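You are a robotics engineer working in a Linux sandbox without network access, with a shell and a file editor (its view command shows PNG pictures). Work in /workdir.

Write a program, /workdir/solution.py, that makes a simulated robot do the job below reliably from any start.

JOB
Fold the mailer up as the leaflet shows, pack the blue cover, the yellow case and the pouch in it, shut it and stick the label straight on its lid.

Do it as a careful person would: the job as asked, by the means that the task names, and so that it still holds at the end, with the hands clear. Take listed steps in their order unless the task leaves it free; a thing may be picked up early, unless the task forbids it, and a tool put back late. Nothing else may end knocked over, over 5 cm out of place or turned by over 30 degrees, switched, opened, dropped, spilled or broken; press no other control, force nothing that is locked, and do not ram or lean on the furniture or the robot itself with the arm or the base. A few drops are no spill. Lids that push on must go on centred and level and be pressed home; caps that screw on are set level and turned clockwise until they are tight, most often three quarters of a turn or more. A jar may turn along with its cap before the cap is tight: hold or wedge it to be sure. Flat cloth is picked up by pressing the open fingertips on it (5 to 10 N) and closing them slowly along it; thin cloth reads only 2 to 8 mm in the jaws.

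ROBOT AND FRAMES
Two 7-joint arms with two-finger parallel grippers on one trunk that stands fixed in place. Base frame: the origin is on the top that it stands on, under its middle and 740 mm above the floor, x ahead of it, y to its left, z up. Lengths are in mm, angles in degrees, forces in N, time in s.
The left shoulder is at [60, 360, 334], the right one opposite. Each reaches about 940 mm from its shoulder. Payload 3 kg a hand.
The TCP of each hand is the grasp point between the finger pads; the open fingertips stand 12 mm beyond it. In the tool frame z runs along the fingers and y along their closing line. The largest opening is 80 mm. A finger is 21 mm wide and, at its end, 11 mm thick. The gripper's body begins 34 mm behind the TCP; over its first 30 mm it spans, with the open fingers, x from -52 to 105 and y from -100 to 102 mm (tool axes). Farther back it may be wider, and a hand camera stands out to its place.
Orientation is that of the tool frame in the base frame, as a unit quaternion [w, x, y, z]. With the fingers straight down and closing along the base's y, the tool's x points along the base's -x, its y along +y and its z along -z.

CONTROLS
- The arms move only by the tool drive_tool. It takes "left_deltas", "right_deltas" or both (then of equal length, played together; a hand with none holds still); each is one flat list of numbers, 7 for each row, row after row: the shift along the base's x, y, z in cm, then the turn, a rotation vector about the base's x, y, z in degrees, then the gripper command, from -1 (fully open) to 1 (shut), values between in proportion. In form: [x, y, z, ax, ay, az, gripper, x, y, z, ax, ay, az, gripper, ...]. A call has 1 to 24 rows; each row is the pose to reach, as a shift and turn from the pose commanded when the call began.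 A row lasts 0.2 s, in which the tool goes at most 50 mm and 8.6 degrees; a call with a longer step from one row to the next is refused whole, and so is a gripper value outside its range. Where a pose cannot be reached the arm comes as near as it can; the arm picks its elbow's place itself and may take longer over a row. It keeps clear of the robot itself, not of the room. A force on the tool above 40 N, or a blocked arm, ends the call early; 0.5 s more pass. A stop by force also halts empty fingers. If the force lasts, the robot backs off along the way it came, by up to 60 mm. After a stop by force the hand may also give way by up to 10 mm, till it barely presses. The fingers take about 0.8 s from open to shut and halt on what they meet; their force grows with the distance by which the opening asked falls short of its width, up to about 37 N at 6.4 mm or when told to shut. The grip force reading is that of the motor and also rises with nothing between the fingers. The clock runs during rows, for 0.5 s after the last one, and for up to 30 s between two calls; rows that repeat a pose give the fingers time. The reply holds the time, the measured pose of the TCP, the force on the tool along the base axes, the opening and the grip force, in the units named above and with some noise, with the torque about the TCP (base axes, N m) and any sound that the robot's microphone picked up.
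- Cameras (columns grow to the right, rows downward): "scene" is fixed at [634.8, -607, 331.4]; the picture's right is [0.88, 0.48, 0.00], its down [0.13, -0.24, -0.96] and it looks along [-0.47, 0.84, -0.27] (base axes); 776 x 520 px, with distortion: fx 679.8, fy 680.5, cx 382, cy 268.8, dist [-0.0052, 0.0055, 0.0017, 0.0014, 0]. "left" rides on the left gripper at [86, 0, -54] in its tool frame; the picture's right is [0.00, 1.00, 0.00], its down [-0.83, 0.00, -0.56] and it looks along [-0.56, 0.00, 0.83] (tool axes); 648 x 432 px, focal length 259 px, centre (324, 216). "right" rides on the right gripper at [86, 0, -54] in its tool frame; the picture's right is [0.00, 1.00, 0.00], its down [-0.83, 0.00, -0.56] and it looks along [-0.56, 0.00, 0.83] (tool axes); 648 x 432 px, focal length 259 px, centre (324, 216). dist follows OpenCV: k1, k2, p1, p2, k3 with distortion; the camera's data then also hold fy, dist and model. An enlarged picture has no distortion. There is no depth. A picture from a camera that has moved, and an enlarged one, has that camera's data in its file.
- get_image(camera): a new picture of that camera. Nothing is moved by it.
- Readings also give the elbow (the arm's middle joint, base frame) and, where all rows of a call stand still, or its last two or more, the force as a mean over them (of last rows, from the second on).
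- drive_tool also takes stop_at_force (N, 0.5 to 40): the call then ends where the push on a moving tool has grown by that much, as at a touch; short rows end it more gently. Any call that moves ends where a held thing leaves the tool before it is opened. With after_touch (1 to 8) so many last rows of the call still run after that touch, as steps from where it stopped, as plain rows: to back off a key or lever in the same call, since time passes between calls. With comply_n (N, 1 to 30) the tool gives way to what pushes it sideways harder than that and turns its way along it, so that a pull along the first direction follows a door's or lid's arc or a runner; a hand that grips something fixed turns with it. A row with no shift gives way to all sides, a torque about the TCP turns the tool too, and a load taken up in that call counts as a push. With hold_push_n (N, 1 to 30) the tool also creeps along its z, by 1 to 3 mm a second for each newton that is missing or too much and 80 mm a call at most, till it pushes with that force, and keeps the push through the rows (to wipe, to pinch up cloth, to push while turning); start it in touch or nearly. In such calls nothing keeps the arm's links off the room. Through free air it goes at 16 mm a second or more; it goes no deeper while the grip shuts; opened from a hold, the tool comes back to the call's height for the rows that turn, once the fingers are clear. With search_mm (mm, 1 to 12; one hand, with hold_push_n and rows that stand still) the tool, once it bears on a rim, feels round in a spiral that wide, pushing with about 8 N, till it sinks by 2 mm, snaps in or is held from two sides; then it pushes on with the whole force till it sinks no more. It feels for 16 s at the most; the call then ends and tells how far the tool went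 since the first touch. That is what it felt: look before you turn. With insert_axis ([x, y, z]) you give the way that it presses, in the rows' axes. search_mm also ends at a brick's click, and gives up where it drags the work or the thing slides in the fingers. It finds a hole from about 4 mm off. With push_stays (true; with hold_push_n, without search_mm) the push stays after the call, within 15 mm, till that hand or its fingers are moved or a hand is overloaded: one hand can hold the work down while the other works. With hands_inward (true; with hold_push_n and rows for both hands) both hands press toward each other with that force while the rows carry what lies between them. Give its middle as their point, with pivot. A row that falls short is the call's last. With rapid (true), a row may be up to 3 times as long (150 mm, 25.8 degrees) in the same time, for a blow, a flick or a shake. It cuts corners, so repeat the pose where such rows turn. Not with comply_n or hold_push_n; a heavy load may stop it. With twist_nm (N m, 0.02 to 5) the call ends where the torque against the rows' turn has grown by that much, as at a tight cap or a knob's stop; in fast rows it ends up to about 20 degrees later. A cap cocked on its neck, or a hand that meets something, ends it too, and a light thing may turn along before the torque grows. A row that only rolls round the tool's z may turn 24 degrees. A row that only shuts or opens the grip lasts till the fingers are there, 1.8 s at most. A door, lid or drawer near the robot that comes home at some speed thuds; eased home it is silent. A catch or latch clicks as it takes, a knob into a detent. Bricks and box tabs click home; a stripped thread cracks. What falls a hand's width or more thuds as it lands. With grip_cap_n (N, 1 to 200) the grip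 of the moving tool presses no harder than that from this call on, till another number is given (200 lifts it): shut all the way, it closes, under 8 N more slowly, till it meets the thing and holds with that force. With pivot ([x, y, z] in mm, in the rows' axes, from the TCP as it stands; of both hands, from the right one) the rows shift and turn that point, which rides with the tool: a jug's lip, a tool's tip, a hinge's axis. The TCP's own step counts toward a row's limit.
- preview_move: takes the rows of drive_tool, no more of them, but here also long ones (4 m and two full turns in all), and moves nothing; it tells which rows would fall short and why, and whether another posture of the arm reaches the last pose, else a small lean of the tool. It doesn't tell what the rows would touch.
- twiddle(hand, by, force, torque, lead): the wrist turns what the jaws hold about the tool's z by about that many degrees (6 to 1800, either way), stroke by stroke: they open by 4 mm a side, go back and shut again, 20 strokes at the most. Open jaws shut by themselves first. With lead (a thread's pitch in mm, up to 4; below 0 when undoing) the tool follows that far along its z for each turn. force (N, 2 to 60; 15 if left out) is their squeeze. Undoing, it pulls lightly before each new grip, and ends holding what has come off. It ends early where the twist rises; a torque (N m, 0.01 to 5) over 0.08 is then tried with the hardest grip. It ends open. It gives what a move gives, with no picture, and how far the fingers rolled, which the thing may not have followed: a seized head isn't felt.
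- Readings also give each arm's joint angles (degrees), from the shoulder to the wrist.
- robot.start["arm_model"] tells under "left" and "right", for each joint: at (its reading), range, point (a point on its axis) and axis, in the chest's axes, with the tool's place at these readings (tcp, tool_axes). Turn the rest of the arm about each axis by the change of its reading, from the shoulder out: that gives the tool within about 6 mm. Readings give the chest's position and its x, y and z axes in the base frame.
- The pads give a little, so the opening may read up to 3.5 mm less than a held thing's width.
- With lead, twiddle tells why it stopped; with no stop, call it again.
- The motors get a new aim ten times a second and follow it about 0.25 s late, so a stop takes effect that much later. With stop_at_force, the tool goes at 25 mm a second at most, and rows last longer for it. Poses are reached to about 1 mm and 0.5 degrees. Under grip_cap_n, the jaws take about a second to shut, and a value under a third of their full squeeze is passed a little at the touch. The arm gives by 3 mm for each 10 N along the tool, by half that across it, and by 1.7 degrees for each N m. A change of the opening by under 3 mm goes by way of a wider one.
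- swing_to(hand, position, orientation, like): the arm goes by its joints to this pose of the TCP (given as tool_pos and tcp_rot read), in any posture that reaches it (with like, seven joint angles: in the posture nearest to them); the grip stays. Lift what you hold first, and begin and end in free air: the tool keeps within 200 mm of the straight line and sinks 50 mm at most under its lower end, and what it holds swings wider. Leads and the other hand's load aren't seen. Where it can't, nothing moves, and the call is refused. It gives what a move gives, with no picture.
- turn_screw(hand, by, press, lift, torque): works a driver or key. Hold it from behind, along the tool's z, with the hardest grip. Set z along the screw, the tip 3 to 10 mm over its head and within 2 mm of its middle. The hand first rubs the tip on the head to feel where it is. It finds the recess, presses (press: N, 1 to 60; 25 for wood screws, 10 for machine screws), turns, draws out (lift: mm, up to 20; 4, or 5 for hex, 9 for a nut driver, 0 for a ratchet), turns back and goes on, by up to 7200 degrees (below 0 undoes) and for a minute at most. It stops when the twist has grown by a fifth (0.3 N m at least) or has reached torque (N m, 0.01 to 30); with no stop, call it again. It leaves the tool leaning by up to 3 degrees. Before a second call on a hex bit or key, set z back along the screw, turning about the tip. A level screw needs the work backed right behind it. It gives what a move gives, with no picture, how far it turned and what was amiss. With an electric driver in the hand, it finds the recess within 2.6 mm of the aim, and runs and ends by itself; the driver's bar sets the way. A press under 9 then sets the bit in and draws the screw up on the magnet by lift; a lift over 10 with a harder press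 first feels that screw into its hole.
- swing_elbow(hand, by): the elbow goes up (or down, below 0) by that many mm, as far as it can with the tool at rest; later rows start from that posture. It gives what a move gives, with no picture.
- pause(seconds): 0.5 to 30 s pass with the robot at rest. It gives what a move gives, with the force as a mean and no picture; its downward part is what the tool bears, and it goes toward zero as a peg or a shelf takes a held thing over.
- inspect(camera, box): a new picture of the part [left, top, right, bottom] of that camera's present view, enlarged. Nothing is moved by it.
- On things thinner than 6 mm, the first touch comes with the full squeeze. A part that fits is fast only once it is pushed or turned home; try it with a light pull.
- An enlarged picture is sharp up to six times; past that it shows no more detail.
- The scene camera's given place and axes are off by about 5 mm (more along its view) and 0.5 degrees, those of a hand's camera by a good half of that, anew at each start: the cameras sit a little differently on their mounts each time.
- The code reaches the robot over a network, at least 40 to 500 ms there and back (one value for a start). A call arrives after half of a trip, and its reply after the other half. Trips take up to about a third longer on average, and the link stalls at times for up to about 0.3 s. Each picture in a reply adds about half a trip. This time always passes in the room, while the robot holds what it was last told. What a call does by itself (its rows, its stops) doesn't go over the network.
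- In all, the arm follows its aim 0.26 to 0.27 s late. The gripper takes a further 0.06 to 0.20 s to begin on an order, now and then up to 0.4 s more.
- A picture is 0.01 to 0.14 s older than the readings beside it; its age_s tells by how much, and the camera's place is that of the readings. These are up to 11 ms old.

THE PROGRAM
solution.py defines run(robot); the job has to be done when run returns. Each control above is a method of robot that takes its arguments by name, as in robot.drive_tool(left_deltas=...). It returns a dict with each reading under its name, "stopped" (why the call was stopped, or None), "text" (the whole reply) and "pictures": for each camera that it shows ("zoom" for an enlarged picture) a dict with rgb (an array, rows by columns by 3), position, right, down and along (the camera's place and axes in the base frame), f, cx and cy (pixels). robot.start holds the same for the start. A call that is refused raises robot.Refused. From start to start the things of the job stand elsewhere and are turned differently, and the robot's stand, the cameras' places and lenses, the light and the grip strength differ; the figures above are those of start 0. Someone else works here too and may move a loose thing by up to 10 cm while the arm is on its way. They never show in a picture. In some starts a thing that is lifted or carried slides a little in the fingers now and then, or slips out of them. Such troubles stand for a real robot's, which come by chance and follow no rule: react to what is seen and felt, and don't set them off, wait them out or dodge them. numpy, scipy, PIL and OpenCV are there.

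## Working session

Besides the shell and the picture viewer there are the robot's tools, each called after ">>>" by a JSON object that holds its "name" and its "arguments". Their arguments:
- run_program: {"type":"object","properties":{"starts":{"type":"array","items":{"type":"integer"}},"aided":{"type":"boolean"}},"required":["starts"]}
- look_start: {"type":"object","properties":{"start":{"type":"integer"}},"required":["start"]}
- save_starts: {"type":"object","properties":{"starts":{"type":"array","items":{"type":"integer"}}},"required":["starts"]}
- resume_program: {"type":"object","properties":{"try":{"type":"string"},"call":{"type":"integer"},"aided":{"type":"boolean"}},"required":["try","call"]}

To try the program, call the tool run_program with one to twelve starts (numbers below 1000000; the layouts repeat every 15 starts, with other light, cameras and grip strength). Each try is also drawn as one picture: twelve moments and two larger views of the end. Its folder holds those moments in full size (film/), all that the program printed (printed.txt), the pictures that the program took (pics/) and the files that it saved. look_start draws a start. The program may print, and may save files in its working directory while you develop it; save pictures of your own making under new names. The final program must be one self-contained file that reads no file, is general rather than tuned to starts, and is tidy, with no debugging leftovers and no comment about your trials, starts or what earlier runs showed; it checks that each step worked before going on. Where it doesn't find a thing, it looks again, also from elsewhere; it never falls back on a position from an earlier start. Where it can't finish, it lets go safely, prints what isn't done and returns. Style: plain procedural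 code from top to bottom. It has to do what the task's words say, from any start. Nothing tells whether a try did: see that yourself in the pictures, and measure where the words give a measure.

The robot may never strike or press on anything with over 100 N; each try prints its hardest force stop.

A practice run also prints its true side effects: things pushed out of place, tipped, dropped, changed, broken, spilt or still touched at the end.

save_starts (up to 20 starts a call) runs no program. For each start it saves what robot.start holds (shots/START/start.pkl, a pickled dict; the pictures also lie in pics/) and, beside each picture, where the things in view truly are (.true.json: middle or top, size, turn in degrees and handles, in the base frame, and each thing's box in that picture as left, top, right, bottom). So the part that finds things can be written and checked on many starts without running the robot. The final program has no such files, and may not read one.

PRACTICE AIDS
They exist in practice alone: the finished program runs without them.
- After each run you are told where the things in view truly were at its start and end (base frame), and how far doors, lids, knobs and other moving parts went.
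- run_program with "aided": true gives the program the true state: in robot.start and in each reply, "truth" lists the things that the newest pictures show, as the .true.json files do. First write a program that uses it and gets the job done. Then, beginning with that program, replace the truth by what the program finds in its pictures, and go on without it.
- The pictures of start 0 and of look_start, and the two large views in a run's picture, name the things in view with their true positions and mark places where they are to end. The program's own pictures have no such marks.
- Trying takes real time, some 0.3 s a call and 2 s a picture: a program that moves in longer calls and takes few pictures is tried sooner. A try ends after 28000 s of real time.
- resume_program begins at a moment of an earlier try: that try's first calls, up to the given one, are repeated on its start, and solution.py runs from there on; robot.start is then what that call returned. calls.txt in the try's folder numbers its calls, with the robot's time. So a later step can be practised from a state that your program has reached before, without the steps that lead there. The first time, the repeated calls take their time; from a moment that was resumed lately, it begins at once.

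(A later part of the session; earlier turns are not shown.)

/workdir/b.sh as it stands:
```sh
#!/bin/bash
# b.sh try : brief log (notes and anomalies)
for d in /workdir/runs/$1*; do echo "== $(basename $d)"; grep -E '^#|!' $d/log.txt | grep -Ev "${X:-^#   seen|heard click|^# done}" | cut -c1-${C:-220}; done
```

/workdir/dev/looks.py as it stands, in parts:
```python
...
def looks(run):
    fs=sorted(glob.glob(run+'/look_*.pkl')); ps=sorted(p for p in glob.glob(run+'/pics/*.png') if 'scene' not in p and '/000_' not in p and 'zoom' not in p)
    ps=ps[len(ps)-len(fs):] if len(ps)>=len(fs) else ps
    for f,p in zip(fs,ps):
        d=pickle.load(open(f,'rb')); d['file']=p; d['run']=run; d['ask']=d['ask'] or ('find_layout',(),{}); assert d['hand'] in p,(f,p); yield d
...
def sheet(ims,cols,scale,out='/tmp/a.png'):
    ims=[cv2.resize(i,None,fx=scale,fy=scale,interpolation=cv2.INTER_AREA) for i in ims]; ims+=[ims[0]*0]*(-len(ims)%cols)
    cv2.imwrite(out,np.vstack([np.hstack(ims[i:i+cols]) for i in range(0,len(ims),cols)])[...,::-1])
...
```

>>> {"name": "run_program", "arguments": {"starts": [0,2,12,7], "aided": true}}

```text
start 0: the program ran to its end; ended at 936 s after 403 calls; force stops 0; side effects: none; picture: runs/063_start0/film.png
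truly, at the start (base frame, mm): mailer middle [231.0, 250.0, 2.0], turned 97.0 degrees; blue cover middle [275.0, -148.0, 14.0], turned -94.0 degrees; mailer inside top [227.0, 249.0, 3.0], turned 97.0 degrees; yellow case middle [198.0, -143.0, 14.0], turned -94.0 degrees; pouch middle [126.0, -138.0, 14.0], turned -94.0 degrees; label middle [174.0, 623.0, 75.0], turned 103.0 degrees; mailer right front ear middle [303.0, 391.0, 2.0], turned to -0.0 degrees (shut 90.0, open 0.0); mailer right inner wall middle [205.0, 457.0, 2.0], turned to 0.0 degrees (shut 90.0, open 0.0); mailer right wall top middle [209.0, 423.0, 2.0], turned to 0.0 degrees (shut 90.0, open 0.0); label feeder middle [137.0, 615.0, 38.0], turned 103.0 degrees; mailer right outer wall middle [214.0, 389.0, 2.0], turned to -0.0 degrees (shut 90.0, open 0.0); mailer left front ear middle [336.0, 131.0, 2.0], turned to -0.0 degrees (shut 90.0, open 0.0); mailer front wall middle [321.0, 261.0, 2.0], turned to 0.0 degrees (shut 90.0, open 0.0); mailer right back ear middle [126.0, 369.0, 2.0], turned to 0.0 degrees (shut 90.0, open 0.0); mailer left wall top middle [253.0, 76.0, 2.0], turned to 0.0 degrees (shut 90.0, open 0.0); mailer left inner wall middle [257.0, 42.0, 2.0], turned to 0.0 degrees (shut 90.0, open 0.0)
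truly, at the end (base frame, mm): mailer middle [300.0, 101.0, 2.0], turned -5.0 degrees; label middle [323.0, 104.0, 64.0], turned -5.0 degrees; label feeder middle [137.0, 615.0, 38.0], turned 103.0 degrees
truly, parts that move: mailer right front ear turns from 90 (shut) to 0 (open) degrees: -0 at the start, -0 to 145.4 on the way, 89.9 at the end; mailer right inner wall turns from 90 (shut) to 0 (open) degrees: 0 at the start, 0 to 110.1 on the way, 95 at the end; mailer right wall top turns from 90 (shut) to 0 (open) degrees: 0 at the start, 0 to 87.9 on the way, 84.3 at the end; mailer right outer wall turns from 90 (shut) to 0 (open) degrees: -0 at the start, -0.2 to 90.5 on the way, 89.6 at the end; mailer left front ear turns from 90 (shut) to 0 (open) degrees: -0 at the start, -0 to 148.2 on the way, 89.6 at the end; mailer front wall turns from 90 (shut) to 0 (open) degrees: 0 at the start, -0.2 to 90.5 on the way, 83.6 at the end; mailer right back ear turns from 90 (shut) to 0 (open) degrees: 0 at the start, -9.7 to 138.4 on the way, 89.5 at the end; mailer left wall top turns from 90 (shut) to 0 (open) degrees: 0 at the start, -3 to 82.5 on the way, 81 at the end
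ALL DONE

start 2: the program ran to its end; ended at 743 s after 382 calls; force stops 2, the hardest at 45 N; side effects: order box lid is still touched; order box flap is still touched; picture: runs/063_start2/film.png
truly, at the start (base frame, mm): mailer middle [275.0, 225.0, 2.0], turned 102.0 degrees; blue cover middle [180.0, -182.0, 14.0], turned 89.0 degrees; mailer inside top [271.0, 224.0, 3.0], turned 102.0 degrees; yellow case middle [257.0, -183.0, 14.0], turned 89.0 degrees; pouch middle [330.0, -184.0, 14.0], turned 89.0 degrees; label middle [286.0, 633.0, 75.0], turned 123.0 degrees; mailer right front ear middle [334.0, 372.0, 2.0], turned to -0.0 degrees (shut 90.0, open 0.0); mailer front wall middle [363.0, 244.0, 2.0], turned to 0.0 degrees (shut 90.0, open 0.0); mailer right outer wall middle [245.0, 362.0, 2.0], turned to -0.0 degrees (shut 90.0, open 0.0); mailer right wall top middle [238.0, 396.0, 2.0], turned to 0.0 degrees (shut 90.0, open 0.0); label feeder middle [254.0, 612.0, 38.0], turned 123.0 degrees; mailer right inner wall middle [230.0, 429.0, 2.0], turned to 0.0 degrees (shut 90.0, open 0.0)
truly, at the end (base frame, mm): mailer middle [462.0, -509.0, 142.0], turned 20.0 degrees; blue cover middle [469.0, -515.0, 151.0], turned 18.0 degrees; yellow case middle [470.0, -516.0, 167.0], turned 19.0 degrees; pouch middle [472.0, -519.0, 183.0], turned 18.0 degrees; mailer tuck flap middle [464.0, -476.0, 310.0], turned to 119.4 degrees (shut 90.0, open 0.0); mailer lid middle [452.0, -453.0, 267.0], turned to 0.0 degrees (shut 90.0, open 0.0); mailer left lid wing middle [370.0, -507.0, 275.0], turned to 91.7 degrees (shut 90.0, open 0.0); mailer right lid wing middle [558.0, -439.0, 260.0], turned to 71.7 degrees (shut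 90.0, open 0.0); mailer back wall middle [446.0, -453.0, 179.0], turned to 86.6 degrees (shut 90.0, open 0.0); mailer left wall top middle [370.0, -547.0, 214.0], turned to 81.8 degrees (shut 90.0, open 0.0); mailer left back ear middle [355.0, -513.0, 185.0], turned to 89.5 degrees (shut 90.0, open 0.0); mailer left inner wall middle [370.0, -545.0, 183.0], turned to 97.5 degrees (shut 90.0, open 0.0); mailer right wall top middle [567.0, -477.0, 197.0], turned to 94.5 degrees (shut 90.0, open 0.0); mailer left outer wall middle [364.0, -547.0, 182.0], turned to 89.6 degrees (shut 90.0, open 0.0); mailer front wall middle [486.0, -569.0, 169.0], turned to 85.0 degrees (shut 90.0, open 0.0); mailer left front ear middle [378.0, -579.0, 180.0], turned to 89.5 degrees (shut 90.0, open 0.0)
truly, parts that move: mailer right front ear turns from 90 (shut) to 0 (open) degrees: -0 at the start, -0 to 145.7 on the way, 89.5 at the end; mailer front wall turns from 90 (shut) to 0 (open) degrees: 0 at the start, -0.2 to 92.2 on the way, 85 at the end; mailer right outer wall turns from 90 (shut) to 0 (open) degrees: -0 at the start, -0.1 to 89.8 on the way, 89.6 at the end; mailer right wall top turns from 90 (shut) to 0 (open) degrees: 0 at the start, 0 to 94.8 on the way, 94.5 at the end; mailer right inner wall turns from 90 (shut) to 0 (open) degrees: 0 at the start, 0 to 106.9 on the way, 84.6 at the end; mailer right back ear turns from 90 (shut) to 0 (open) degrees: 0 at the start, -12.9 to 132.6 on the way, 89.5 at the end; mailer back wall turns from 90 (shut) to 0 (open) degrees: -0 at the start, -0.1 to 141.1 on the way, 86.6 at the end; mailer left front ear turns from 90 (shut) to 0 (open) degrees: -0 at the start, -0 to 151.6 on the way, 89.5 at the end
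Could not roll the right wall in: stopped in row 5 (left hand): the force on the tool passed its limit at 40 N (the readings are from after the stop); the commanded pose is now the measured one.
Could not shut the lid: stopped in row 23 (right hand): the force on the tool passed its limit at 45 N (the readings are from after the stop); the commanded pose is now the measured one.
Could not shut the lid: the mailer is not in sight.
Could not shut the lid: the mailer is not in sight.
Could not shut the lid: the mailer is not in sight.
FAILED shut_lid

start 12: the program ran to its end; ended at 772 s after 411 calls; force stops 0; side effects: none; picture: runs/063_start12/film.png
truly, at the start (base frame, mm): mailer middle [209.0, 259.0, 2.0], turned 81.0 degrees; blue cover middle [170.0, -76.0, 14.0], turned -1.0 degrees; mailer inside top [205.0, 259.0, 3.0], turned 81.0 degrees; yellow case middle [168.0, -153.0, 14.0], turned -1.0 degrees; pouch middle [167.0, -226.0, 14.0], turned -1.0 degrees; label middle [222.0, 616.0, 75.0], turned 68.0 degrees; mailer right front ear middle [318.0, 374.0, 2.0], turned to -0.0 degrees (shut 90.0, open 0.0); mailer right inner wall middle [243.0, 465.0, 2.0], turned to 0.0 degrees (shut 90.0, open 0.0); mailer right wall top middle [237.0, 431.0, 2.0], turned to 0.0 degrees (shut 90.0, open 0.0); mailer right outer wall middle [232.0, 397.0, 2.0], turned to -0.0 degrees (shut 90.0, open 0.0); mailer front wall middle [298.0, 244.0, 2.0], turned to 0.0 degrees (shut 90.0, open 0.0); label feeder middle [187.0, 631.0, 38.0], turned 68.0 degrees; mailer right back ear middle [142.0, 402.0, 2.0], turned to 0.0 degrees (shut 90.0, open 0.0); mailer left front ear middle [276.0, 115.0, 2.0], turned to -0.0 degrees (shut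 90.0, open 0.0); mailer back wall middle [120.0, 273.0, 2.0], turned to -0.0 degrees (shut 90.0, open 0.0)
truly, at the end (base frame, mm): mailer middle [301.0, 117.0, 2.0], turned -3.0 degrees; label middle [324.0, 127.0, 64.0], turned -3.0 degrees; label feeder middle [187.0, 631.0, 38.0], turned 68.0 degrees
truly, parts that move: mailer right front ear turns from 90 (shut) to 0 (open) degrees: -0 at the start, -0 to 146.9 on the way, 89.7 at the end; mailer right inner wall turns from 90 (shut) to 0 (open) degrees: 0 at the start, 0 to 109.6 on the way, 92.9 at the end; mailer right wall top turns from 90 (shut) to 0 (open) degrees: 0 at the start, 0 to 96.1 on the way, 86.4 at the end; mailer right outer wall turns from 90 (shut) to 0 (open) degrees: -0 at the start, -0.1 to 90 on the way, 89.5 at the end; mailer front wall turns from 90 (shut) to 0 (open) degrees: 0 at the start, -0.4 to 90 on the way, 83.8 at the end; mailer right back ear turns from 90 (shut) to 0 (open) degrees: 0 at the start, -10 to 133.9 on the way, 89.5 at the end; mailer left front ear turns from 90 (shut) to 0 (open) degrees: -0 at the start, -0 to 150.1 on the way, 89.5 at the end; mailer back wall turns from 90 (shut) to 0 (open) degrees: -0 at the start, -0.1 to 139.7 on the way, 87 at the end
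ALL DONE

start 7: the program ran to its end; ended at 877 s after 420 calls; force stops 0; side effects: none; picture: runs/063_start7/film.png
truly, at the start (base frame, mm): mailer middle [210.0, 211.0, 2.0], turned 92.0 degrees; blue cover middle [175.0, -166.0, 14.0], turned 78.0 degrees; mailer inside top [206.0, 211.0, 3.0], turned 92.0 degrees; yellow case middle [250.0, -182.0, 14.0], turned 78.0 degrees; pouch middle [322.0, -197.0, 14.0], turned 78.0 degrees; label middle [248.0, 551.0, 75.0], turned 97.0 degrees; mailer right front ear middle [295.0, 345.0, 2.0], turned to -0.0 degrees (shut 90.0, open 0.0); label feeder middle [210.0, 546.0, 38.0], turned 97.0 degrees; mailer right inner wall middle [204.0, 420.0, 2.0], turned to 0.0 degrees (shut 90.0, open 0.0); mailer right wall top middle [205.0, 386.0, 2.0], turned to 0.0 degrees (shut 90.0, open 0.0); mailer right outer wall middle [206.0, 351.0, 2.0], turned to -0.0 degrees (shut 90.0, open 0.0); mailer front wall middle [301.0, 214.0, 2.0], turned to 0.0 degrees (shut 90.0, open 0.0); mailer right back ear middle [117.0, 340.0, 2.0], turned to 0.0 degrees (shut 90.0, open 0.0); mailer back wall middle [120.0, 208.0, 2.0], turned to -0.0 degrees (shut 90.0, open 0.0)
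truly, at the end (base frame, mm): mailer middle [351.0, 102.0, 2.0], turned -5.0 degrees; label middle [375.0, 107.0, 64.0], turned -5.0 degrees; label feeder middle [210.0, 546.0, 38.0], turned 97.0 degrees
truly, parts that move: mailer right front ear turns from 90 (shut) to 0 (open) degrees: -0 at the start, -0 to 146.4 on the way, 89.8 at the end; mailer right inner wall turns from 90 (shut) to 0 (open) degrees: 0 at the start, 0 to 109.1 on the way, 93.6 at the end; mailer right wall top turns from 90 (shut) to 0 (open) degrees: 0 at the start, 0 to 88.8 on the way, 85.7 at the end; mailer right outer wall turns from 90 (shut) to 0 (open) degrees: -0 at the start, -0.8 to 90.1 on the way, 89.6 at the end; mailer front wall turns from 90 (shut) to 0 (open) degrees: 0 at the start, -0.1 to 89.9 on the way, 83.7 at the end; mailer right back ear turns from 90 (shut) to 0 (open) degrees: 0 at the start, -12.7 to 135.1 on the way, 89.5 at the end; mailer back wall turns from 90 (shut) to 0 (open) degrees: -0 at the start, -0.2 to 141 on the way, 91.2 at the end; mailer left front ear turns from 90 (shut) to 0 (open) degrees: -0 at the start, -0 to 148.8 on the way, 89.7 at the end
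ALL DONE
```

```bash
cd /workdir; ./b.sh 063
```

```text
== 063_start0
#  OFF [148]  seen 1.7s mailer x304.7(+0.7) y139.0(-1.0) yaw55.4(+0.4) b84.3(?) rfe86.0(-0.0) rbe86.0(+11.0)
#  NOTSEEN [213] 1.7s find_item ('blue cover',) [ 275. -148.   14.] y-94 t0
#  NOTSEEN [245] 1.2s find_item ('yellow case',) [ 198. -143.   14.] y-94 t0
#  NOTSEEN [277] 0.9s find_item ('pouch',) [ 126. -138.   14.] y-94 t0
#  NOTSEEN [356] 0.0s fit_label ({'x': np.float64(175.78559938897087), 'y': np.float64(623.4047799171594), 'yaw': np.float64(12.162532237627122)},) 
== 063_start12
#  NOTSEEN [209] 1.1s find_item ('blue cover',) [170. -76.  14.] y-1 t0
#  NOTSEEN [241] 1.3s find_item ('yellow case',) [ 168. -153.   14.] y-1 t0
#  NOTSEEN [273] 0.9s find_item ('pouch',) [ 167. -226.   14.] y-1 t0
#  NOTSEEN [364] 0.0s fit_label ({'x': np.float64(225.01097187558), 'y': np.float64(615.7958798604251), 'yaw': np.float64(-22.64273418211715)},) 
== 063_start2
#  OFF [145]  seen 1.3s mailer x356.0(+1.0) y140.9(-0.1) yaw55.1(+0.1) b85.0(?) rfe86.0(+0.1) rbe86.0(+8.1)
[152 t345] roll_wall:892 |L 448,199,80 F2,2,5 w50.5 !STOP stopped in row 5 (left hand): the force on the tool passed its limit at 40 N (the readings are from after the stop); the commanded pose is now the measured one   
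# PRINT Could not roll the right wall in: stopped in row 5 (left hand): the force on the tool passed its limit at 40 N (the readings are from after the stop); the commanded pose is now the measured one.
#  NOTSEEN [219] 1.2s find_item ('blue cover',) [ 180. -182.   14.] y89 t0
#  NOTSEEN [251] 1.4s find_item ('yellow case',) [ 257. -183.   14.] y89 t0
#  NOTSEEN [283] 1.0s find_item ('pouch',) [ 330. -184.   14.] y89 t0
#  JUMP 49 [315]  seen 5.0s mailer x394.7(+0.7) y151.2(+0.2) yaw14.9(-0.1) l-16.1(+0.5) t0.4(+0.6)
[337 t657] shut_lid:1117 |R 384,138,136 F1,1,6 w55.8 !STOP stopped in row 23 (right hand): the force on the tool passed its limit at 45 N (the readings are from after the stop); the commanded pose is now the measured one
# PRINT Could not shut the lid: stopped in row 23 (right hand): the force on the tool passed its limit at 45 N (the readings are from after the stop); the commanded pose is now the measured one.
#  NOTSEEN [340] 3.5s find_mailer (['lid', 'tuck'],) 
#  NOTSEEN [343] 5.2s find_mailer (['lid', 'tuck'],) 
#  NOTSEEN [346] 5.1s find_mailer (['lid', 'tuck'],) 
#  NOTSEEN [349] 4.7s find_mailer (['lid', 'tuck'],) 
# PRINT Could not shut the lid: the mailer is not in sight.
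#  NOTSEEN [353] 3.6s find_mailer (['lid', 'tuck'],) 
#  NOTSEEN [356] 3.2s find_mailer (['lid', 'tuck'],) 
#  NOTSEEN [359] 2.8s find_mailer (['lid', 'tuck'],) 
#  NOTSEEN [362] 3.3s find_mailer (['lid', 'tuck'],) 
# PRINT Could not shut the lid: the mailer is not in sight.
#  NOTSEEN [366] 3.4s find_mailer (['lid', 'tuck'],) 
#  NOTSEEN [369] 4.4s find_mailer (['lid', 'tuck'],) 
#  NOTSEEN [372] 5.0s find_mailer (['lid', 'tuck'],) 
#  NOTSEEN [375] 4.1s find_mailer (['lid', 'tuck'],) 
# PRINT Could not shut the lid: the mailer is not in sight.
# FAILED shut_lid from 329
== 063_start7
#  OFF [107]  seen 1.2s mailer x392.8(-2.2) y260.7(+2.7) yaw117.2(+0.2) b77.7(?) lfe86.0(-0.8) lbe86.0(+7.0)
#  NOTSEEN [221] 1.5s find_item ('blue cover',) [ 175. -166.   14.] y78 t0
#  NOTSEEN [253] 0.9s find_item ('yellow case',) [ 250. -182.   14.] y78 t0
#  NOTSEEN [285] 0.9s find_item ('pouch',) [ 322. -198.   14.] y78 t0
#  NOTSEEN [354] 1.4s find_label (np.float64(248.27410848816135),) 
#  NOTSEEN [357] 1.3s find_label (np.float64(248.27410848816135),) 
#  NOTSEEN [360] 1.6s find_label (np.float64(248.27410848816135),) 
#  NOTSEEN [373] 0.0s fit_label ({'x': np.float64(249.9485991914348), 'y': np.float64(550.7894413138803), 'yaw': np.float64(7.356925772469084)},) 
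```

View /workdir/runs/063_start0/film.png

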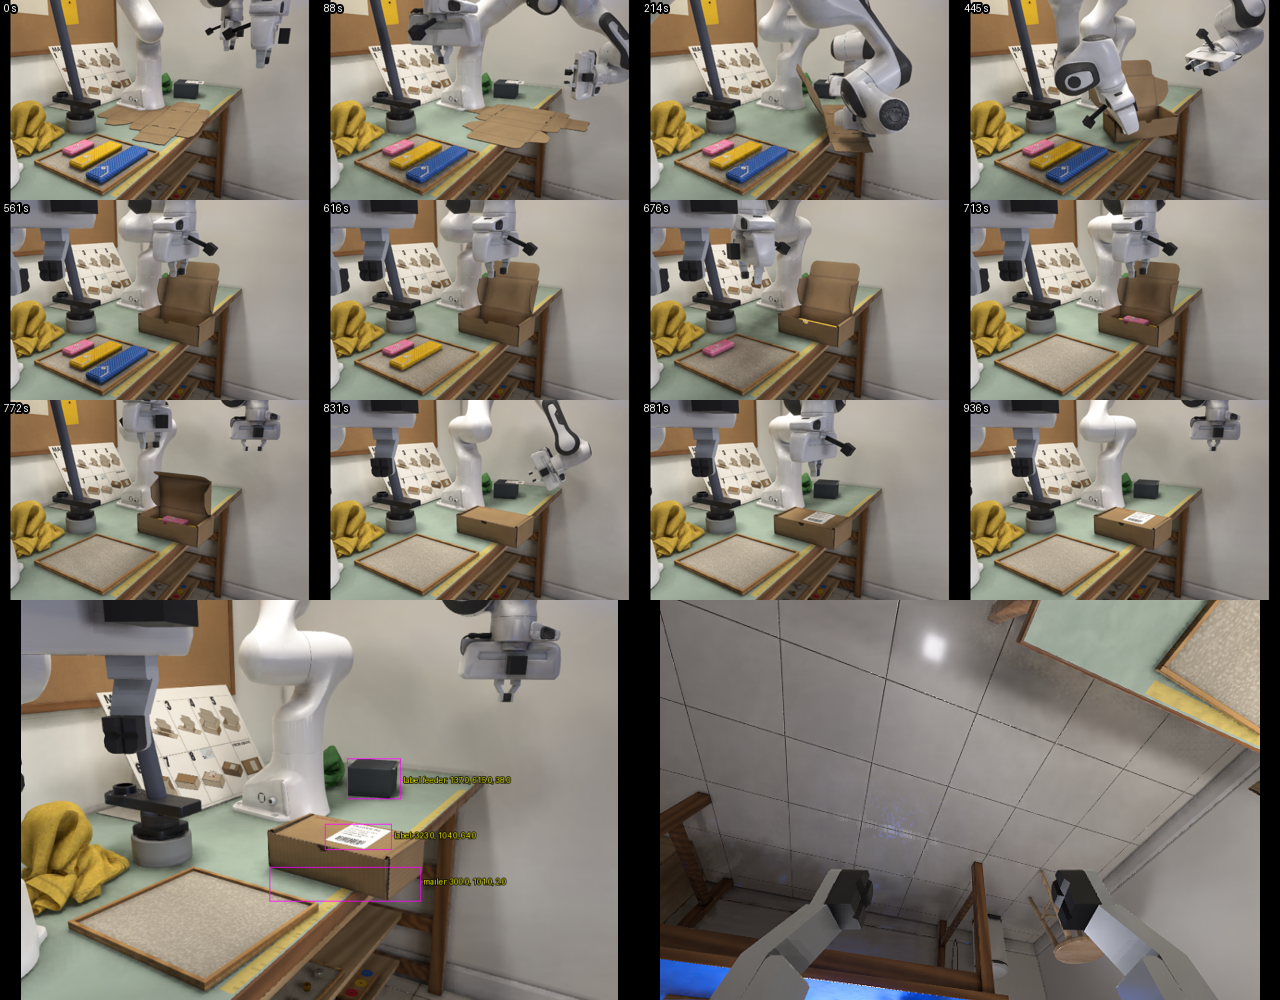

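```bash
cd /workdir && sed -n '/^\[30[3-9]/,/^\[340/p' runs/063_start2/log.txt | cut -c1-230; sed -n '/^\[14[3-9]/,/^\[172/p' runs/063_start2/log.txt | cut -c1-200
```

```text
[304 t582] put_in:1040 |L 359,100,110 F-0,0,-1 w41.1   M354,122,-5 f83 b85 l-17 lr82 ll97 rfe89 rwg88 rw89 rr83 rl96  blu(0,-4,11 y-1 t0) yel(0,-4,27 y0 t0) pou(-0,-19,101 y-1 t15)
[305 t585] put_in:1041 |L 361,110,62 F-0,-1,-0 w40.9   M354,122,-5 f83 b85 l-17 lr82 ll97 rfe89 rbe89 rw89 rr83 rl96  blu(0,-4,11 y-1 t0) yel(0,-4,27 y0 t0) pou(-0,-8,53 y-1 t15)
[306 t587] put_in:1043 |L 360,87,151 F-1,-0,-0 w47.9   M354,122,-5 f83 b85 l-17 lwg91 lr82 rfe89 rwg88 rw89 rr83 rl96  blu(0,-4,11 y-1 t0) yel(0,-4,27 y0 t0) pou(-0,-6,43 y-1 t0)
[307 t589] pack:1049 |L 388,48,220 F0,2,-1 w47.9   M354,122,-5 f83 l-17 lwg91 rfe89 rbe89 rwg88 rw89 rr83 rl96  blu(0,-4,11 y-1 t0) yel(0,-4,27 y0 t0) pou(-0,-6,43 y-1 t0)
[308] look left pack:1050   M354,122,-5 f83 l-17 lwg91 rfe89 rbe89 rwg88 rw89 rr83 rl96
#   seen 1.0s mailer x355.8(+1.8) y121.3(-0.7) yaw-5.6(-0.6) l-16.9(+0.4)
[310] look left is_packed:971   M354,122,-5 f83 l-17 lwg91 rfe89 rbe89 rwg88 rw89 rr83 rl96
#   seen 1.1s item pouch x354.6 y116.3 z43.1 yaw-6.5 tilt0.0 match1.0 true [353. 116.  43.] y-6 t0
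# done packpouch from 279 t589 M354,122,-5 f83 l-17 lwg91 rfe89 rbe89 rwg88 rw89 rr83 rl96  blu(0,-4,11 y-1 t0) yel(0,-4,27 y0 t0) pou(-0,-6,43 y-1 t0)
[312 t597] crease_tuck:1068 swing |L 450,560,260 F-0,0,0 w47.9 q30,-23,-56,144,-25,52,-69   M394,151,15 b85 l-16 lwg91 rbe89 rwg71 rw89 rr83 rl96 
[313 t600] crease_tuck:1069 |R 480,-117,330 F0,-0,-1 w49.8   M394,151,15 f83 l-16 lfe89 lr82 rfe89 rwg71 rr83 
[314 t602] look_at_lid:1062 |R 290,68,289 F1,0,0 w49.8   M394,151,15 f83 l-16 lfe89 lbe89 lwg91 lw89 lr82 ll97 rwg71 
[315] look right look_at_lid:1063   M394,151,15 f83 b85 l-16 lfe89 lbe89 lwg91 lw89 lr82 ll97 rwg71
#  JUMP 49 [315]  seen 5.0s mailer x394.7(+0.7) y151.2(+0.2) yaw14.9(-0.1) l-16.1(+0.5) t0.4(+0.6)
[317 t609] crease_tuck:1077 |R 355,297,278 F1,0,0 w49.8   M394,151,15 b85 l-16 lbe89 lwg91 lr82 ll97 rbe89 rwg71 rr83 rl96 
[318 t611] crease_tuck:1078 |R 363,271,214 F-0,0,-0 w49.8   M394,151,15 b85 l-16 lbe89 lwg91 lr82 ll97 rbe89 rwg71 rr83 rl96 
[319 t613] crease_tuck:1079 |R 365,263,218 F-1,-0,2 w2.2   M392,156,15 b85 l-14 t8 lbe89 lwg91 lr82 ll97 rbe89 rwg71 rr83 rl96 
[320 t614] crease_tuck:1080 |R 365,263,218 F0,-0,4 w2.2   M392,156,15 b85 l-14 t8 lbe89 lwg91 lr82 ll97 rbe89 rwg71 rr83 rl96 
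[321 t619] crease_tuck:1081 |R 379,212,174 F-0,1,5 w2.2   M391,157,15 b85 l-14 t107 lbe89 lwg91 lr82 ll97 rbe89 rwg71 rr83 rl96 
[322 t624] crease_tuck:1082 pause |r F0,1,5   M391,157,15 b85 l-14 t107 lbe89 lwg91 lr81 ll97 rbe89 rwg71 rr83 rl96 
[323 t628] crease_tuck:1083 |R 401,124,176 F-1,2,8 w2.7   M393,146,15 f83 b85 l24 t63 lwg91 lr81 ll97 rfe89 rwg71 rr89 rl90 
[324 t632] crease_tuck:1084 pause |r F-1,1,8   M393,146,16 f84 b86 l24 t63 lwg91 lr81 ll97 rfe89 rwg67 rr90 rl89 
[325 t636] crease_tuck:1085 |R 406,108,209 F1,-0,1 w49.9   M394,146,16 f84 b86 l8 t61 lfe89 lwg91 lr81 rfe89 rwg71 rr90 rl89 
[326 t637] crease_tuck:1086 |R 413,80,288 F-1,-0,-0 w49.9   M394,146,16 f84 l8 t61 lfe89 lwg91 lr81 ll97 rfe89 rwg71 rr90 rl89 
[327 t640] look_at_lid:1062 |R 353,77,292 F1,0,0 w49.9   M394,146,16 f84 l8 t61 lfe89 lbe89 lwg91 lw89 lr81 ll97 rwg71 rr90 
[328] look right look_at_lid:1063   M394,146,16 f84 l8 t61 lfe89 lbe89 lwg91 lw89 lr81 ll97 rwg71 rr90
#   seen 1.1s mailer x393.5(-0.5) y148.3(+2.3) yaw15.8(-0.2) l4.2(-3.8) t59.4(-2.0)
# done crease_tuck from 311 t640 M394,146,16 f84 l8 t61 lfe89 lbe89 lwg91 lw89 lr81 ll97 rwg71 rr90  blu(1,-4,11 y-1 t0) yel(-0,-4,27 y0 t0) pou(1,-5,43 y-1 t0)
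[330 t642] look_at_lid:1062 |R 352,74,290 F0,-0,0 w49.9   M394,146,16 f84 l8 t61 lfe89 lbe89 lwg91 lw89 lr81 ll97 rwg71 rr90 
[331] look right look_at_lid:1063   M394,146,16 f84 l8 t61 lfe89 lbe89 lwg91 lw89 lr81 ll97 rwg71 rr90
#   seen 0.8s mailer x393.9(-0.1) y147.4(+1.4) yaw15.8(-0.2) l3.8(-4.2) t58.3(-3.1)
[333 t646] shut_lid:1109 swing |L 473,358,101 F-0,-1,0 w47.9 q-45,21,23,144,72,62,20   M394,146,16 b86 l8 t61 lwg91 lr81 rfe89 rbe89 rwg71 rw89 rr90 rl89 
[334 t648] shut_lid:1110 |L 402,246,49 F0,-0,-0 w80.2   M394,146,16 b86 l8 t61 lbe89 lwg91 rfe89 rbe89 rwg71 rw89 rr90 rl89 
[335 t650] shut_lid:1111 |L 403,233,51 F-0,0,0 w80.2   M394,146,16 f84 b86 l8 t61 lbe89 rfe89 rbe89 rwg71 rw89 rr90 rl89 
[336 t652] shut_lid:1114 |R 363,205,214 F0,0,-0 w55.0   M394,146,16 b86 l8 t61 lbe89 lwg91 rfe89 rbe89 rwg71 rw89 rr90 rl89 
[337 t657] shut_lid:1117 |R 384,138,136 F1,1,6 w55.8 !STOP stopped in row 23 (right hand): the force on the tool passed its limit at 45 N (the readings are from after the stop); the commanded pose is now the measured one   M399,13
# PRINT Could not shut the lid: stopped in row 23 (right hand): the force on the tool passed its limit at 45 N (the readings are from after the stop); the commanded pose is now the measured one.
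[338 t659] back_off:1240 |R 384,134,215 F0,-0,-2 w56.3   M393,132,16 tilt13 b87 t112 lbe89 lwg91 lr81 rbe89 rwg71 rw89 rr94 rl84 
[339 t661] look_at_lid:1062 |R 353,75,292 F0,-0,-2 w51.1   M370,44,16 tilt4 f85 b86 t120 lbe89 lwg91 lw89 lr81 ll97 rwg71 rr94 
[340] look right look_at_lid:1063   M370,43,16 tilt4 f85 b86 t121 lbe89 lwg91 lw89 lr81 ll97 rwg71 rr94
[143 t328] fold_ear:843 |L 418,331,95 F1,1,0 w40.2 |r F0,-1,6   M355,141,55 f83 lfe89 lbe89 lw89 lr83 ll96 rbe77 
[144 t329] fold_ears:855 |L 466,296,151 F-0,-0,1 w40.2 |r F1,0,5   M355,141,55 f83 lfe89 lbe89 lw89 lr83 ll96 rfe85 rbe77 
[145] look left fold_ears:856   M355,141,55 f83 lfe89 lbe89 lw89 lr83 ll96 rfe85 rbe77
#  OFF [145]  seen 1.3s mailer x356.0(+1.0) y140.9(-0.1) yaw55.1(+0.1) b85.0(?) rfe86.0(+0.1) rbe86.0(+8.1)
# done fold_ears1 from 118 t329 M355,141,55 f83 lfe89 lbe89 lw89 lr83 ll96 rfe85 rbe77 
[147 t333] roll_wall:886 swing |L 552,362,102 F0,-0,1 w40.2 |r F-0,1,5 q18,28,-27,119,40,69,-70   M355,141,55 f83 b85 lfe89 lbe89 lw89 lr83 ll96 
[148 t335] roll_wall:887 |L 553,363,-28 F0,-0,0 w50.2 |r F-0,-1,5   M355,141,55 f83 b85 lfe89 lbe89 lw89 lr83 ll96 
[149 t336] roll_wall:888 |L 540,345,-24 F6,10,0 w48.5 |r F-4,-8,7   M353,138,55 f83 b85 lfe89 lbe89 lw89 lr83 ll96 
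[150 t342] roll_wall:889 |L 458,222,87 F6,10,20 w49.1 |r F0,-2,9   M354,140,55 tilt1 f83 lfe89 lw89 lr83 ll96 rfe85 rbe85 rw61 rr75 rl9 
[151 t343] roll_wall:891 |L 450,204,84 F9,7,34 w48.2 |r F2,1,14   M354,140,55 tilt6 f87 lfe89 lw89 lr82 ll96 rfe88 rbe87 rw76 rr92 rl9 
[152 t345] roll_wall:892 |L 448,199,80 F2,2,5 w50.5 !STOP stopped in row 5 (left hand): the force on the tool passed its limit at 40 N (the readings are from after the stop); the commanded pose is now
# PRINT Could not roll the right wall in: stopped in row 5 (left hand): the force on the tool passed its limit at 40 N (the readings are from after the stop); the commanded pose is now the measured on
[153 t347] back_off:1240 |L 457,214,196 F1,-0,-0 w42.5   M354,140,55 tilt6 f87 b85 lfe89 lbe89 lw89 lr82 ll96 rl10 
[154 t348] slide:623 |R 363,38,53 F1,0,0 w2.6   M354,138,55 tilt6 f87 b85 lfe89 lbe89 lw89 lr82 ll96 rr48 rl10 
[155 t349] present:660 |R 361,37,48 F-2,-2,5 w2.6   M354,139,55 tilt1 f83 b85 lfe89 lbe89 lw89 lr82 ll97 rr48 rl9 
[156 t351] roll_wall:886 swing |L 552,359,103 F-0,-0,1 w42.5 q19,28,-29,119,40,70,-70   M354,140,55 f83 b85 lfe89 lbe89 lw89 lr82 ll97 rr48 rl9 
[157 t354] roll_wall:887 |L 552,362,-28 F-0,0,-0 w50.7 |r F-1,-1,5   M354,140,55 f83 b85 lfe89 lbe89 lw89 lr82 ll97 rw38 rr48 
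[158 t355] roll_wall:888 |L 537,338,-26 F1,0,-1 w50.7 |r F-1,-1,4   M354,140,55 f83 b85 lfe89 lbe89 lw89 lr82 ll97 rw38 rr48 rl9 
[159 t361] roll_wall:889 |L 452,214,80 F2,1,1 w50.7   M354,140,55 f83 lfe89 lw89 lr82 ll97 rfe86 rbe86 rw72 rr61 rl11 
[160 t362] roll_wall:891 |L 440,199,72 F0,2,0 w50.9 |r F-1,-2,6   M354,140,55 f83 lfe89 lw89 lr82 ll97 rfe89 rbe89 rw88 rr67 rl12 
[161 t365] roll_wall:892 |L 435,193,40 F1,-1,2 w41.9 |r F-0,-0,4   M354,140,55 f83 lfe89 lw89 lr82 ll97 rfe89 rbe89 rw89 rr87 rl52 
[162 t367] roll_wall:893 |L 440,199,40 F-1,-0,1 w24.8 (left tool)   M354,140,55 tilt1 f83 lfe89 lw89 lr82 ll97 rfe89 rbe89 rw89 rr87 rl70 
[163 t370] slide:623 |L 397,223,40 F-0,-1,1 w24.6 |R 326,57,48 F-0,-0,-1 w2.6   M314,159,58 f83 lfe89 lw89 lr82 ll97 rfe89 rbe89 rw88 rr88 rl71 
[164 t372] latch_wall:901 |L 397,224,32 F-1,-1,8 w24.3   M315,159,58 f83 lfe89 lw89 lr82 ll97 rfe89 rbe89 rw88 rr88 rl74 
[165 t375] latch_wall:904 |L 400,230,34 F0,-1,10 w9.3   M315,159,58 f83 lfe89 lw89 lr82 ll97 rfe89 rbe89 rw89 rr73 rl106 
[166 t378] latch_wall:906 |L 401,229,30 F-4,-1,28 w9.7 !heard click, click   M315,159,57 f83 lfe89 lw89 lr82 ll97 rfe89 rbe89 rw89 rr81 rl98 
[167 t381] latch_wall:910 |L 401,229,30 F-3,3,32 w9.8   M315,159,57 f83 lfe89 lw89 lr82 ll97 rfe89 rbe89 rw89 rr82 rl97 
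[168 t384] latch_wall:912 |L 424,273,212 F-0,0,0 w29.5   M314,159,58 f83 b85 lfe89 lbe89 lw89 lr82 ll97 rr83 
[169] look left fold_wall:924   M314,159,58 f83 b85 lfe89 lbe89 lw89 lr82 ll97 rr83
#   seen 0.3s mailer x315.4(+1.4) y159.3(+0.3) yaw57.5(-0.5)
# done fold_wall1 from 146 t384 M314,159,58 f83 b85 lfe89 lbe89 lw89 lr82 ll97 rr83 
[171 t386] slide:623 |R 352,39,48 F0,-1,0 w2.6   M358,142,48 f83 b85 lfe89 lbe89 lw89 lr82 ll97 rr83 
[172 t387] fold_wing:932 |R 354,40,47 F-1,-1,9 w2.6   M359,143,48 tilt1 f83 b85 lfe89 lbe89 lw89 lr82 ll97 rr83 
```

```bash
cd /workdir && ls runs/063_start2/pics | grep scene | tail -24 | tr '\n' ' '; ls runs/063_start2/pics | wc -l; cat mont.py
```

```text
374_scene.json 374_scene.png 377_scene.json 377_scene.png 380_scene.json 380_scene.png 384_scene.json 384_scene.png 387_scene.json 387_scene.png 390_scene.json 390_scene.png 393_scene.json 393_scene.png 397_scene.json 397_scene.png 400_scene.json 400_scene.png 403_scene.json 403_scene.png 406_scene.json 406_scene.png 408_scene.json 408_scene.png 264
import sys
from PIL import Image
def mont(files,out,cols=2,scale=1.0):
    ims=[Image.open(f).convert('RGB') for f in files]
    if scale!=1: ims=[i.resize((int(i.width*scale),int(i.height*scale)),Image.LANCZOS) for i in ims]
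    w=max(i.width for i in ims);h=max(i.height for i in ims)
    W=Image.new('RGB',(w*cols,h*((len(ims)+cols-1)//cols)))
    for k,im in enumerate(ims): W.paste(im,((k%cols)*w,(k//cols)*h))
    W.save(out)
if __name__=='__main__':
    mont(sys.argv[4:],sys.argv[1],int(sys.argv[2]),float(sys.argv[3]))
```

```bash
cd /workdir && for d in runs/062* runs/063*; do echo $d; grep -A3 'roll_wall.*swing' $d/log.txt | grep -v swing | grep -v '^--' | awk 'NR%3!=1' | cut -c1-175; done
```

```text
runs/062_start0
[93 t230] roll_wall:595 |R 469,23,-26 F0,-1,0 w49.8   M345,258,117 f89 b78 lfe87 lw4 lr2
[94 t236] roll_wall:596 |R 402,155,79 F1,-2,1 w49.9   M345,258,117 tilt1 f89 lfe90 lbe91 lw90 lr27 ll12
[140 t359] roll_wall:595 |L 479,342,-26 F-0,1,1 w50.0   M302,139,56 f84 b85 lfe89 lbe89 lw89 lr83 ll96 rw4 rr2
[141 t365] roll_wall:596 |L 396,218,79 F1,3,0 w49.8   M301,139,56 tilt1 f84 lfe89 lw89 lr83 ll96 rfe90 rbe90 rw90 rr28 rl11
runs/062_start12
[94 t200] roll_wall:595 |R 471,24,-26 F0,-2,0 w50.2   M346,257,117 f89 b78 lfe86 lw4 lr2
[95 t206] roll_wall:596 |R 404,154,80 F1,-2,0 w49.9   M346,257,118 tilt1 f89 lfe90 lbe91 lw90 lr25 ll12
[139 t310] roll_wall:595 |L 489,345,-25 F6,11,0 w48.9 |r F-6,-10,6   M303,138,55 f84 b86 lfe89 lbe89 lw89 lr81 ll97
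[140 t316] roll_wall:596 |L 405,219,85 F3,7,18 w49.6 |r F-1,-1,6   M305,140,55 tilt1 f84 lfe89 lw89 lr81 ll97 rfe87 rbe86 rw69 rr48 rl22
runs/062_start14
[93 t225] roll_wall:595 |l F-1,3,7 |R 478,23,-26 F2,-4,0 w49.3   M348,256,118 f89 b77 lfe84
[94 t231] roll_wall:596 |l F-1,3,8 |R 408,154,79 F1,-2,-0 w49.7   M347,257,118 f89 lfe90 lbe91 lw90 lr26 ll12
[140 t352] roll_wall:595 |L 487,337,-26 F2,3,-0 w50.0   M304,139,55 tilt1 f84 b86 lfe89 lbe89 lw89 lr81 ll98 rw3 rr2
[141 t358] roll_wall:596 |L 402,216,80 F2,4,-1 w49.8   M304,139,55 tilt1 f84 lfe89 lw89 lr81 ll98 rfe90 rbe90 rw90 rr26 rl12
runs/062_start2
runs/062_start5
[93 t214] roll_wall:595 |l F-2,4,8 |R 477,23,-26 F1,-3,0 w49.1   M347,257,118 f89 b76
[94 t219] roll_wall:596 |l F-2,4,8 |R 408,154,79 F0,-3,-0 w49.6   M347,256,118 f89 lfe90 lbe92 lw90 lr26 ll12
[139 t334] roll_wall:595 |L 489,345,-24 F8,12,1 w48.1 |r F-5,-9,7   M302,139,55 f83 b85 lfe89 lbe89 lw89 lr81 ll97
[140 t340] roll_wall:596 |L 399,217,80 F1,-0,2 w50.6 |r F-2,-3,9   M304,141,55 f83 lfe89 lw89 lr81 ll97 rfe86 rbe87 rw72 rr51 rl22
runs/062_start8
[87 t189] roll_wall:595 |l F-1,4,2 |R 471,24,-25 F1,-5,-1 w49.4   M345,260,118 f89 b77 lfe86
[88 t195] roll_wall:596 |R 404,156,80 F2,-1,1 w49.7   M345,259,117 f89 lfe90 lbe91 lw90 lr25 ll13
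[133 t301] roll_wall:595 |L 481,340,-26 F1,1,0 w49.5   M302,138,56 tilt1 f83 b86 lfe89 lbe89 lw89 lr81 ll98 rw3
[134 t307] roll_wall:596 |L 397,216,80 F2,3,0 w49.6   M301,138,56 tilt1 f83 lfe89 lw89 lr81 ll98 rfe90 rbe90 rw90 rr27 rl12
runs/063_start0
[103 t262] roll_wall:888 |l F-2,7,1 |R 470,25,-26 F2,-6,-1 w49.3   M345,261,117 f89 b76 lfe87 lr-3 ll-3 
[104 t267] roll_wall:889 |R 400,158,80 F0,0,2 w50.4   M345,258,117 f89 lfe89 lbe87 lw83 lr46 ll10 
[152 t402] roll_wall:888 |L 485,339,-27 F1,0,0 w49.7   M304,139,56 f83 b85 lfe89 lbe89 lw89 lr81 ll97 rw4 rr2 
[153 t407] roll_wall:889 |L 401,217,80 F1,3,-0 w49.1   M303,139,56 tilt1 f83 lfe89 lw89 lr81 ll97 rfe90 rbe90 rw90 rr25 rl13 
runs/063_start12
[102 t225] roll_wall:888 |R 469,27,-26 F1,-1,-0 w49.7   M345,258,117 tilt1 f89 b77 lfe88 lw5 lr2 ll2 
[103 t231] roll_wall:889 |R 404,158,79 F1,-4,0 w49.6   M345,258,117 tilt1 f89 lfe91 lbe92 lw90 lr31 ll11 
[147 t337] roll_wall:888 |L 488,345,-25 F6,10,-0 w49.0 |r F-5,-8,5   M303,138,55 f83 b85 lfe89 lbe89 lw89 lr80 ll99 
[148 t342] roll_wall:889 |L 403,219,85 F2,8,17 w49.4 |r F-1,-1,4   M304,140,55 tilt2 f84 lfe89 lw89 lr80 ll99 rfe86 rbe86 rw70 rr46 rl23 
runs/063_start2
[102 t217] roll_wall:888 |l F-4,10,4 |R 526,20,-26 F5,-12,1 w48.1   M395,259,118 tilt1 f90 b77 
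[103 t222] roll_wall:889 |l F1,1,4 |R 457,156,85 F6,-3,12 w49.0   M396,256,118 tilt3 f92 lfe89 lbe84 lw75 lr44 ll19 
[149 t336] roll_wall:888 |L 540,345,-24 F6,10,0 w48.5 |r F-4,-8,7   M353,138,55 f83 b85 lfe89 lbe89 lw89 lr83 ll96 
[150 t342] roll_wall:889 |L 458,222,87 F6,10,20 w49.1 |r F0,-2,9   M354,140,55 tilt1 f83 lfe89 lw89 lr83 ll96 rfe85 rbe85 rw61 rr75 rl9 
[158 t355] roll_wall:888 |L 537,338,-26 F1,0,-1 w50.7 |r F-1,-1,4   M354,140,55 f83 b85 lfe89 lbe89 lw89 lr82 ll97 rw38 rr48 rl9 
[159 t361] roll_wall:889 |L 452,214,80 F2,1,1 w50.7   M354,140,55 f83 lfe89 lw89 lr82 ll97 rfe86 rbe86 rw72 rr61 rl11 
runs/063_start7
[111 t258] roll_wall:888 |l F-4,9,1 |R 522,21,-24 F4,-11,0 w48.4   M393,262,117 f89 b77 
[112 t264] roll_wall:889 |R 451,159,80 F-0,-1,2 w50.7   M394,258,117 f89 lfe89 lbe87 lw83 lr42 ll15 
[161 t390] roll_wall:888 |L 538,344,-24 F6,10,-1 w47.7 |r F-4,-6,8   M352,137,55 f83 b85 lfe89 lbe89 lw89 lr83 ll96 
[162 t396] roll_wall:889 |L 455,218,85 F4,7,16 w48.6 |r F-1,-1,7   M354,138,55 tilt1 f84 lfe89 lw89 lr83 ll96 rfe86 rbe86 rw68 rr50 rl20 
```

```bash
cd /workdir && ls -la --time-style=full-iso runs/063_start*/state_survey.pkl runs/063_start*/log.txt | awk '{print $7,$9}'; ls runs/063_start2/film; python3 - <<'EOF'
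import sys; sys.path.insert(0,'dev')
import looks as L, cv2, glob, json, numpy as np
ls=list(L.looks('runs/063_start2'))
ims=[]
for d in ls:
    if d['n'] in (331,340):
        ims.append(cv2.resize(cv2.imread(d['file'])[...,::-1],(648,432)))
        n=int(d['file'].split('/')[-1][:3]); f=sorted(p for p in glob.glob('runs/063_start2/pics/*scene.png') if int(p.split('/')[-1][:3])>n)[0]
        ims.append(cv2.resize(cv2.imread(f)[...,::-1],(648,432)))
ls=list(L.looks('runs/063_start7'))
for d in ls:
    if d['n'] in (354,363): ims.append(cv2.imread(d['file'])[...,::-1])
L.sheet(ims,2,0.9)
EOF
```

```text
14:10:12.002273913 runs/063_start0/log.txt
13:49:57.435736338 runs/063_start0/state_survey.pkl
14:07:38.126267697 runs/063_start12/log.txt
13:49:57.402189216 runs/063_start12/state_survey.pkl
14:08:48.038270521 runs/063_start2/log.txt
13:49:57.630747210 runs/063_start2/state_survey.pkl
14:36:38.998338020 runs/063_start7/log.txt
13:50:09.587757574 runs/063_start7/state_survey.pkl
00_0s.png
01_73s.png
02_187s.png
03_438s.png
04_505s.png
05_544s.png
06_565s.png
07_590s.png
08_642s.png
09_693s.png
10_714s.png
11_743s.png
```

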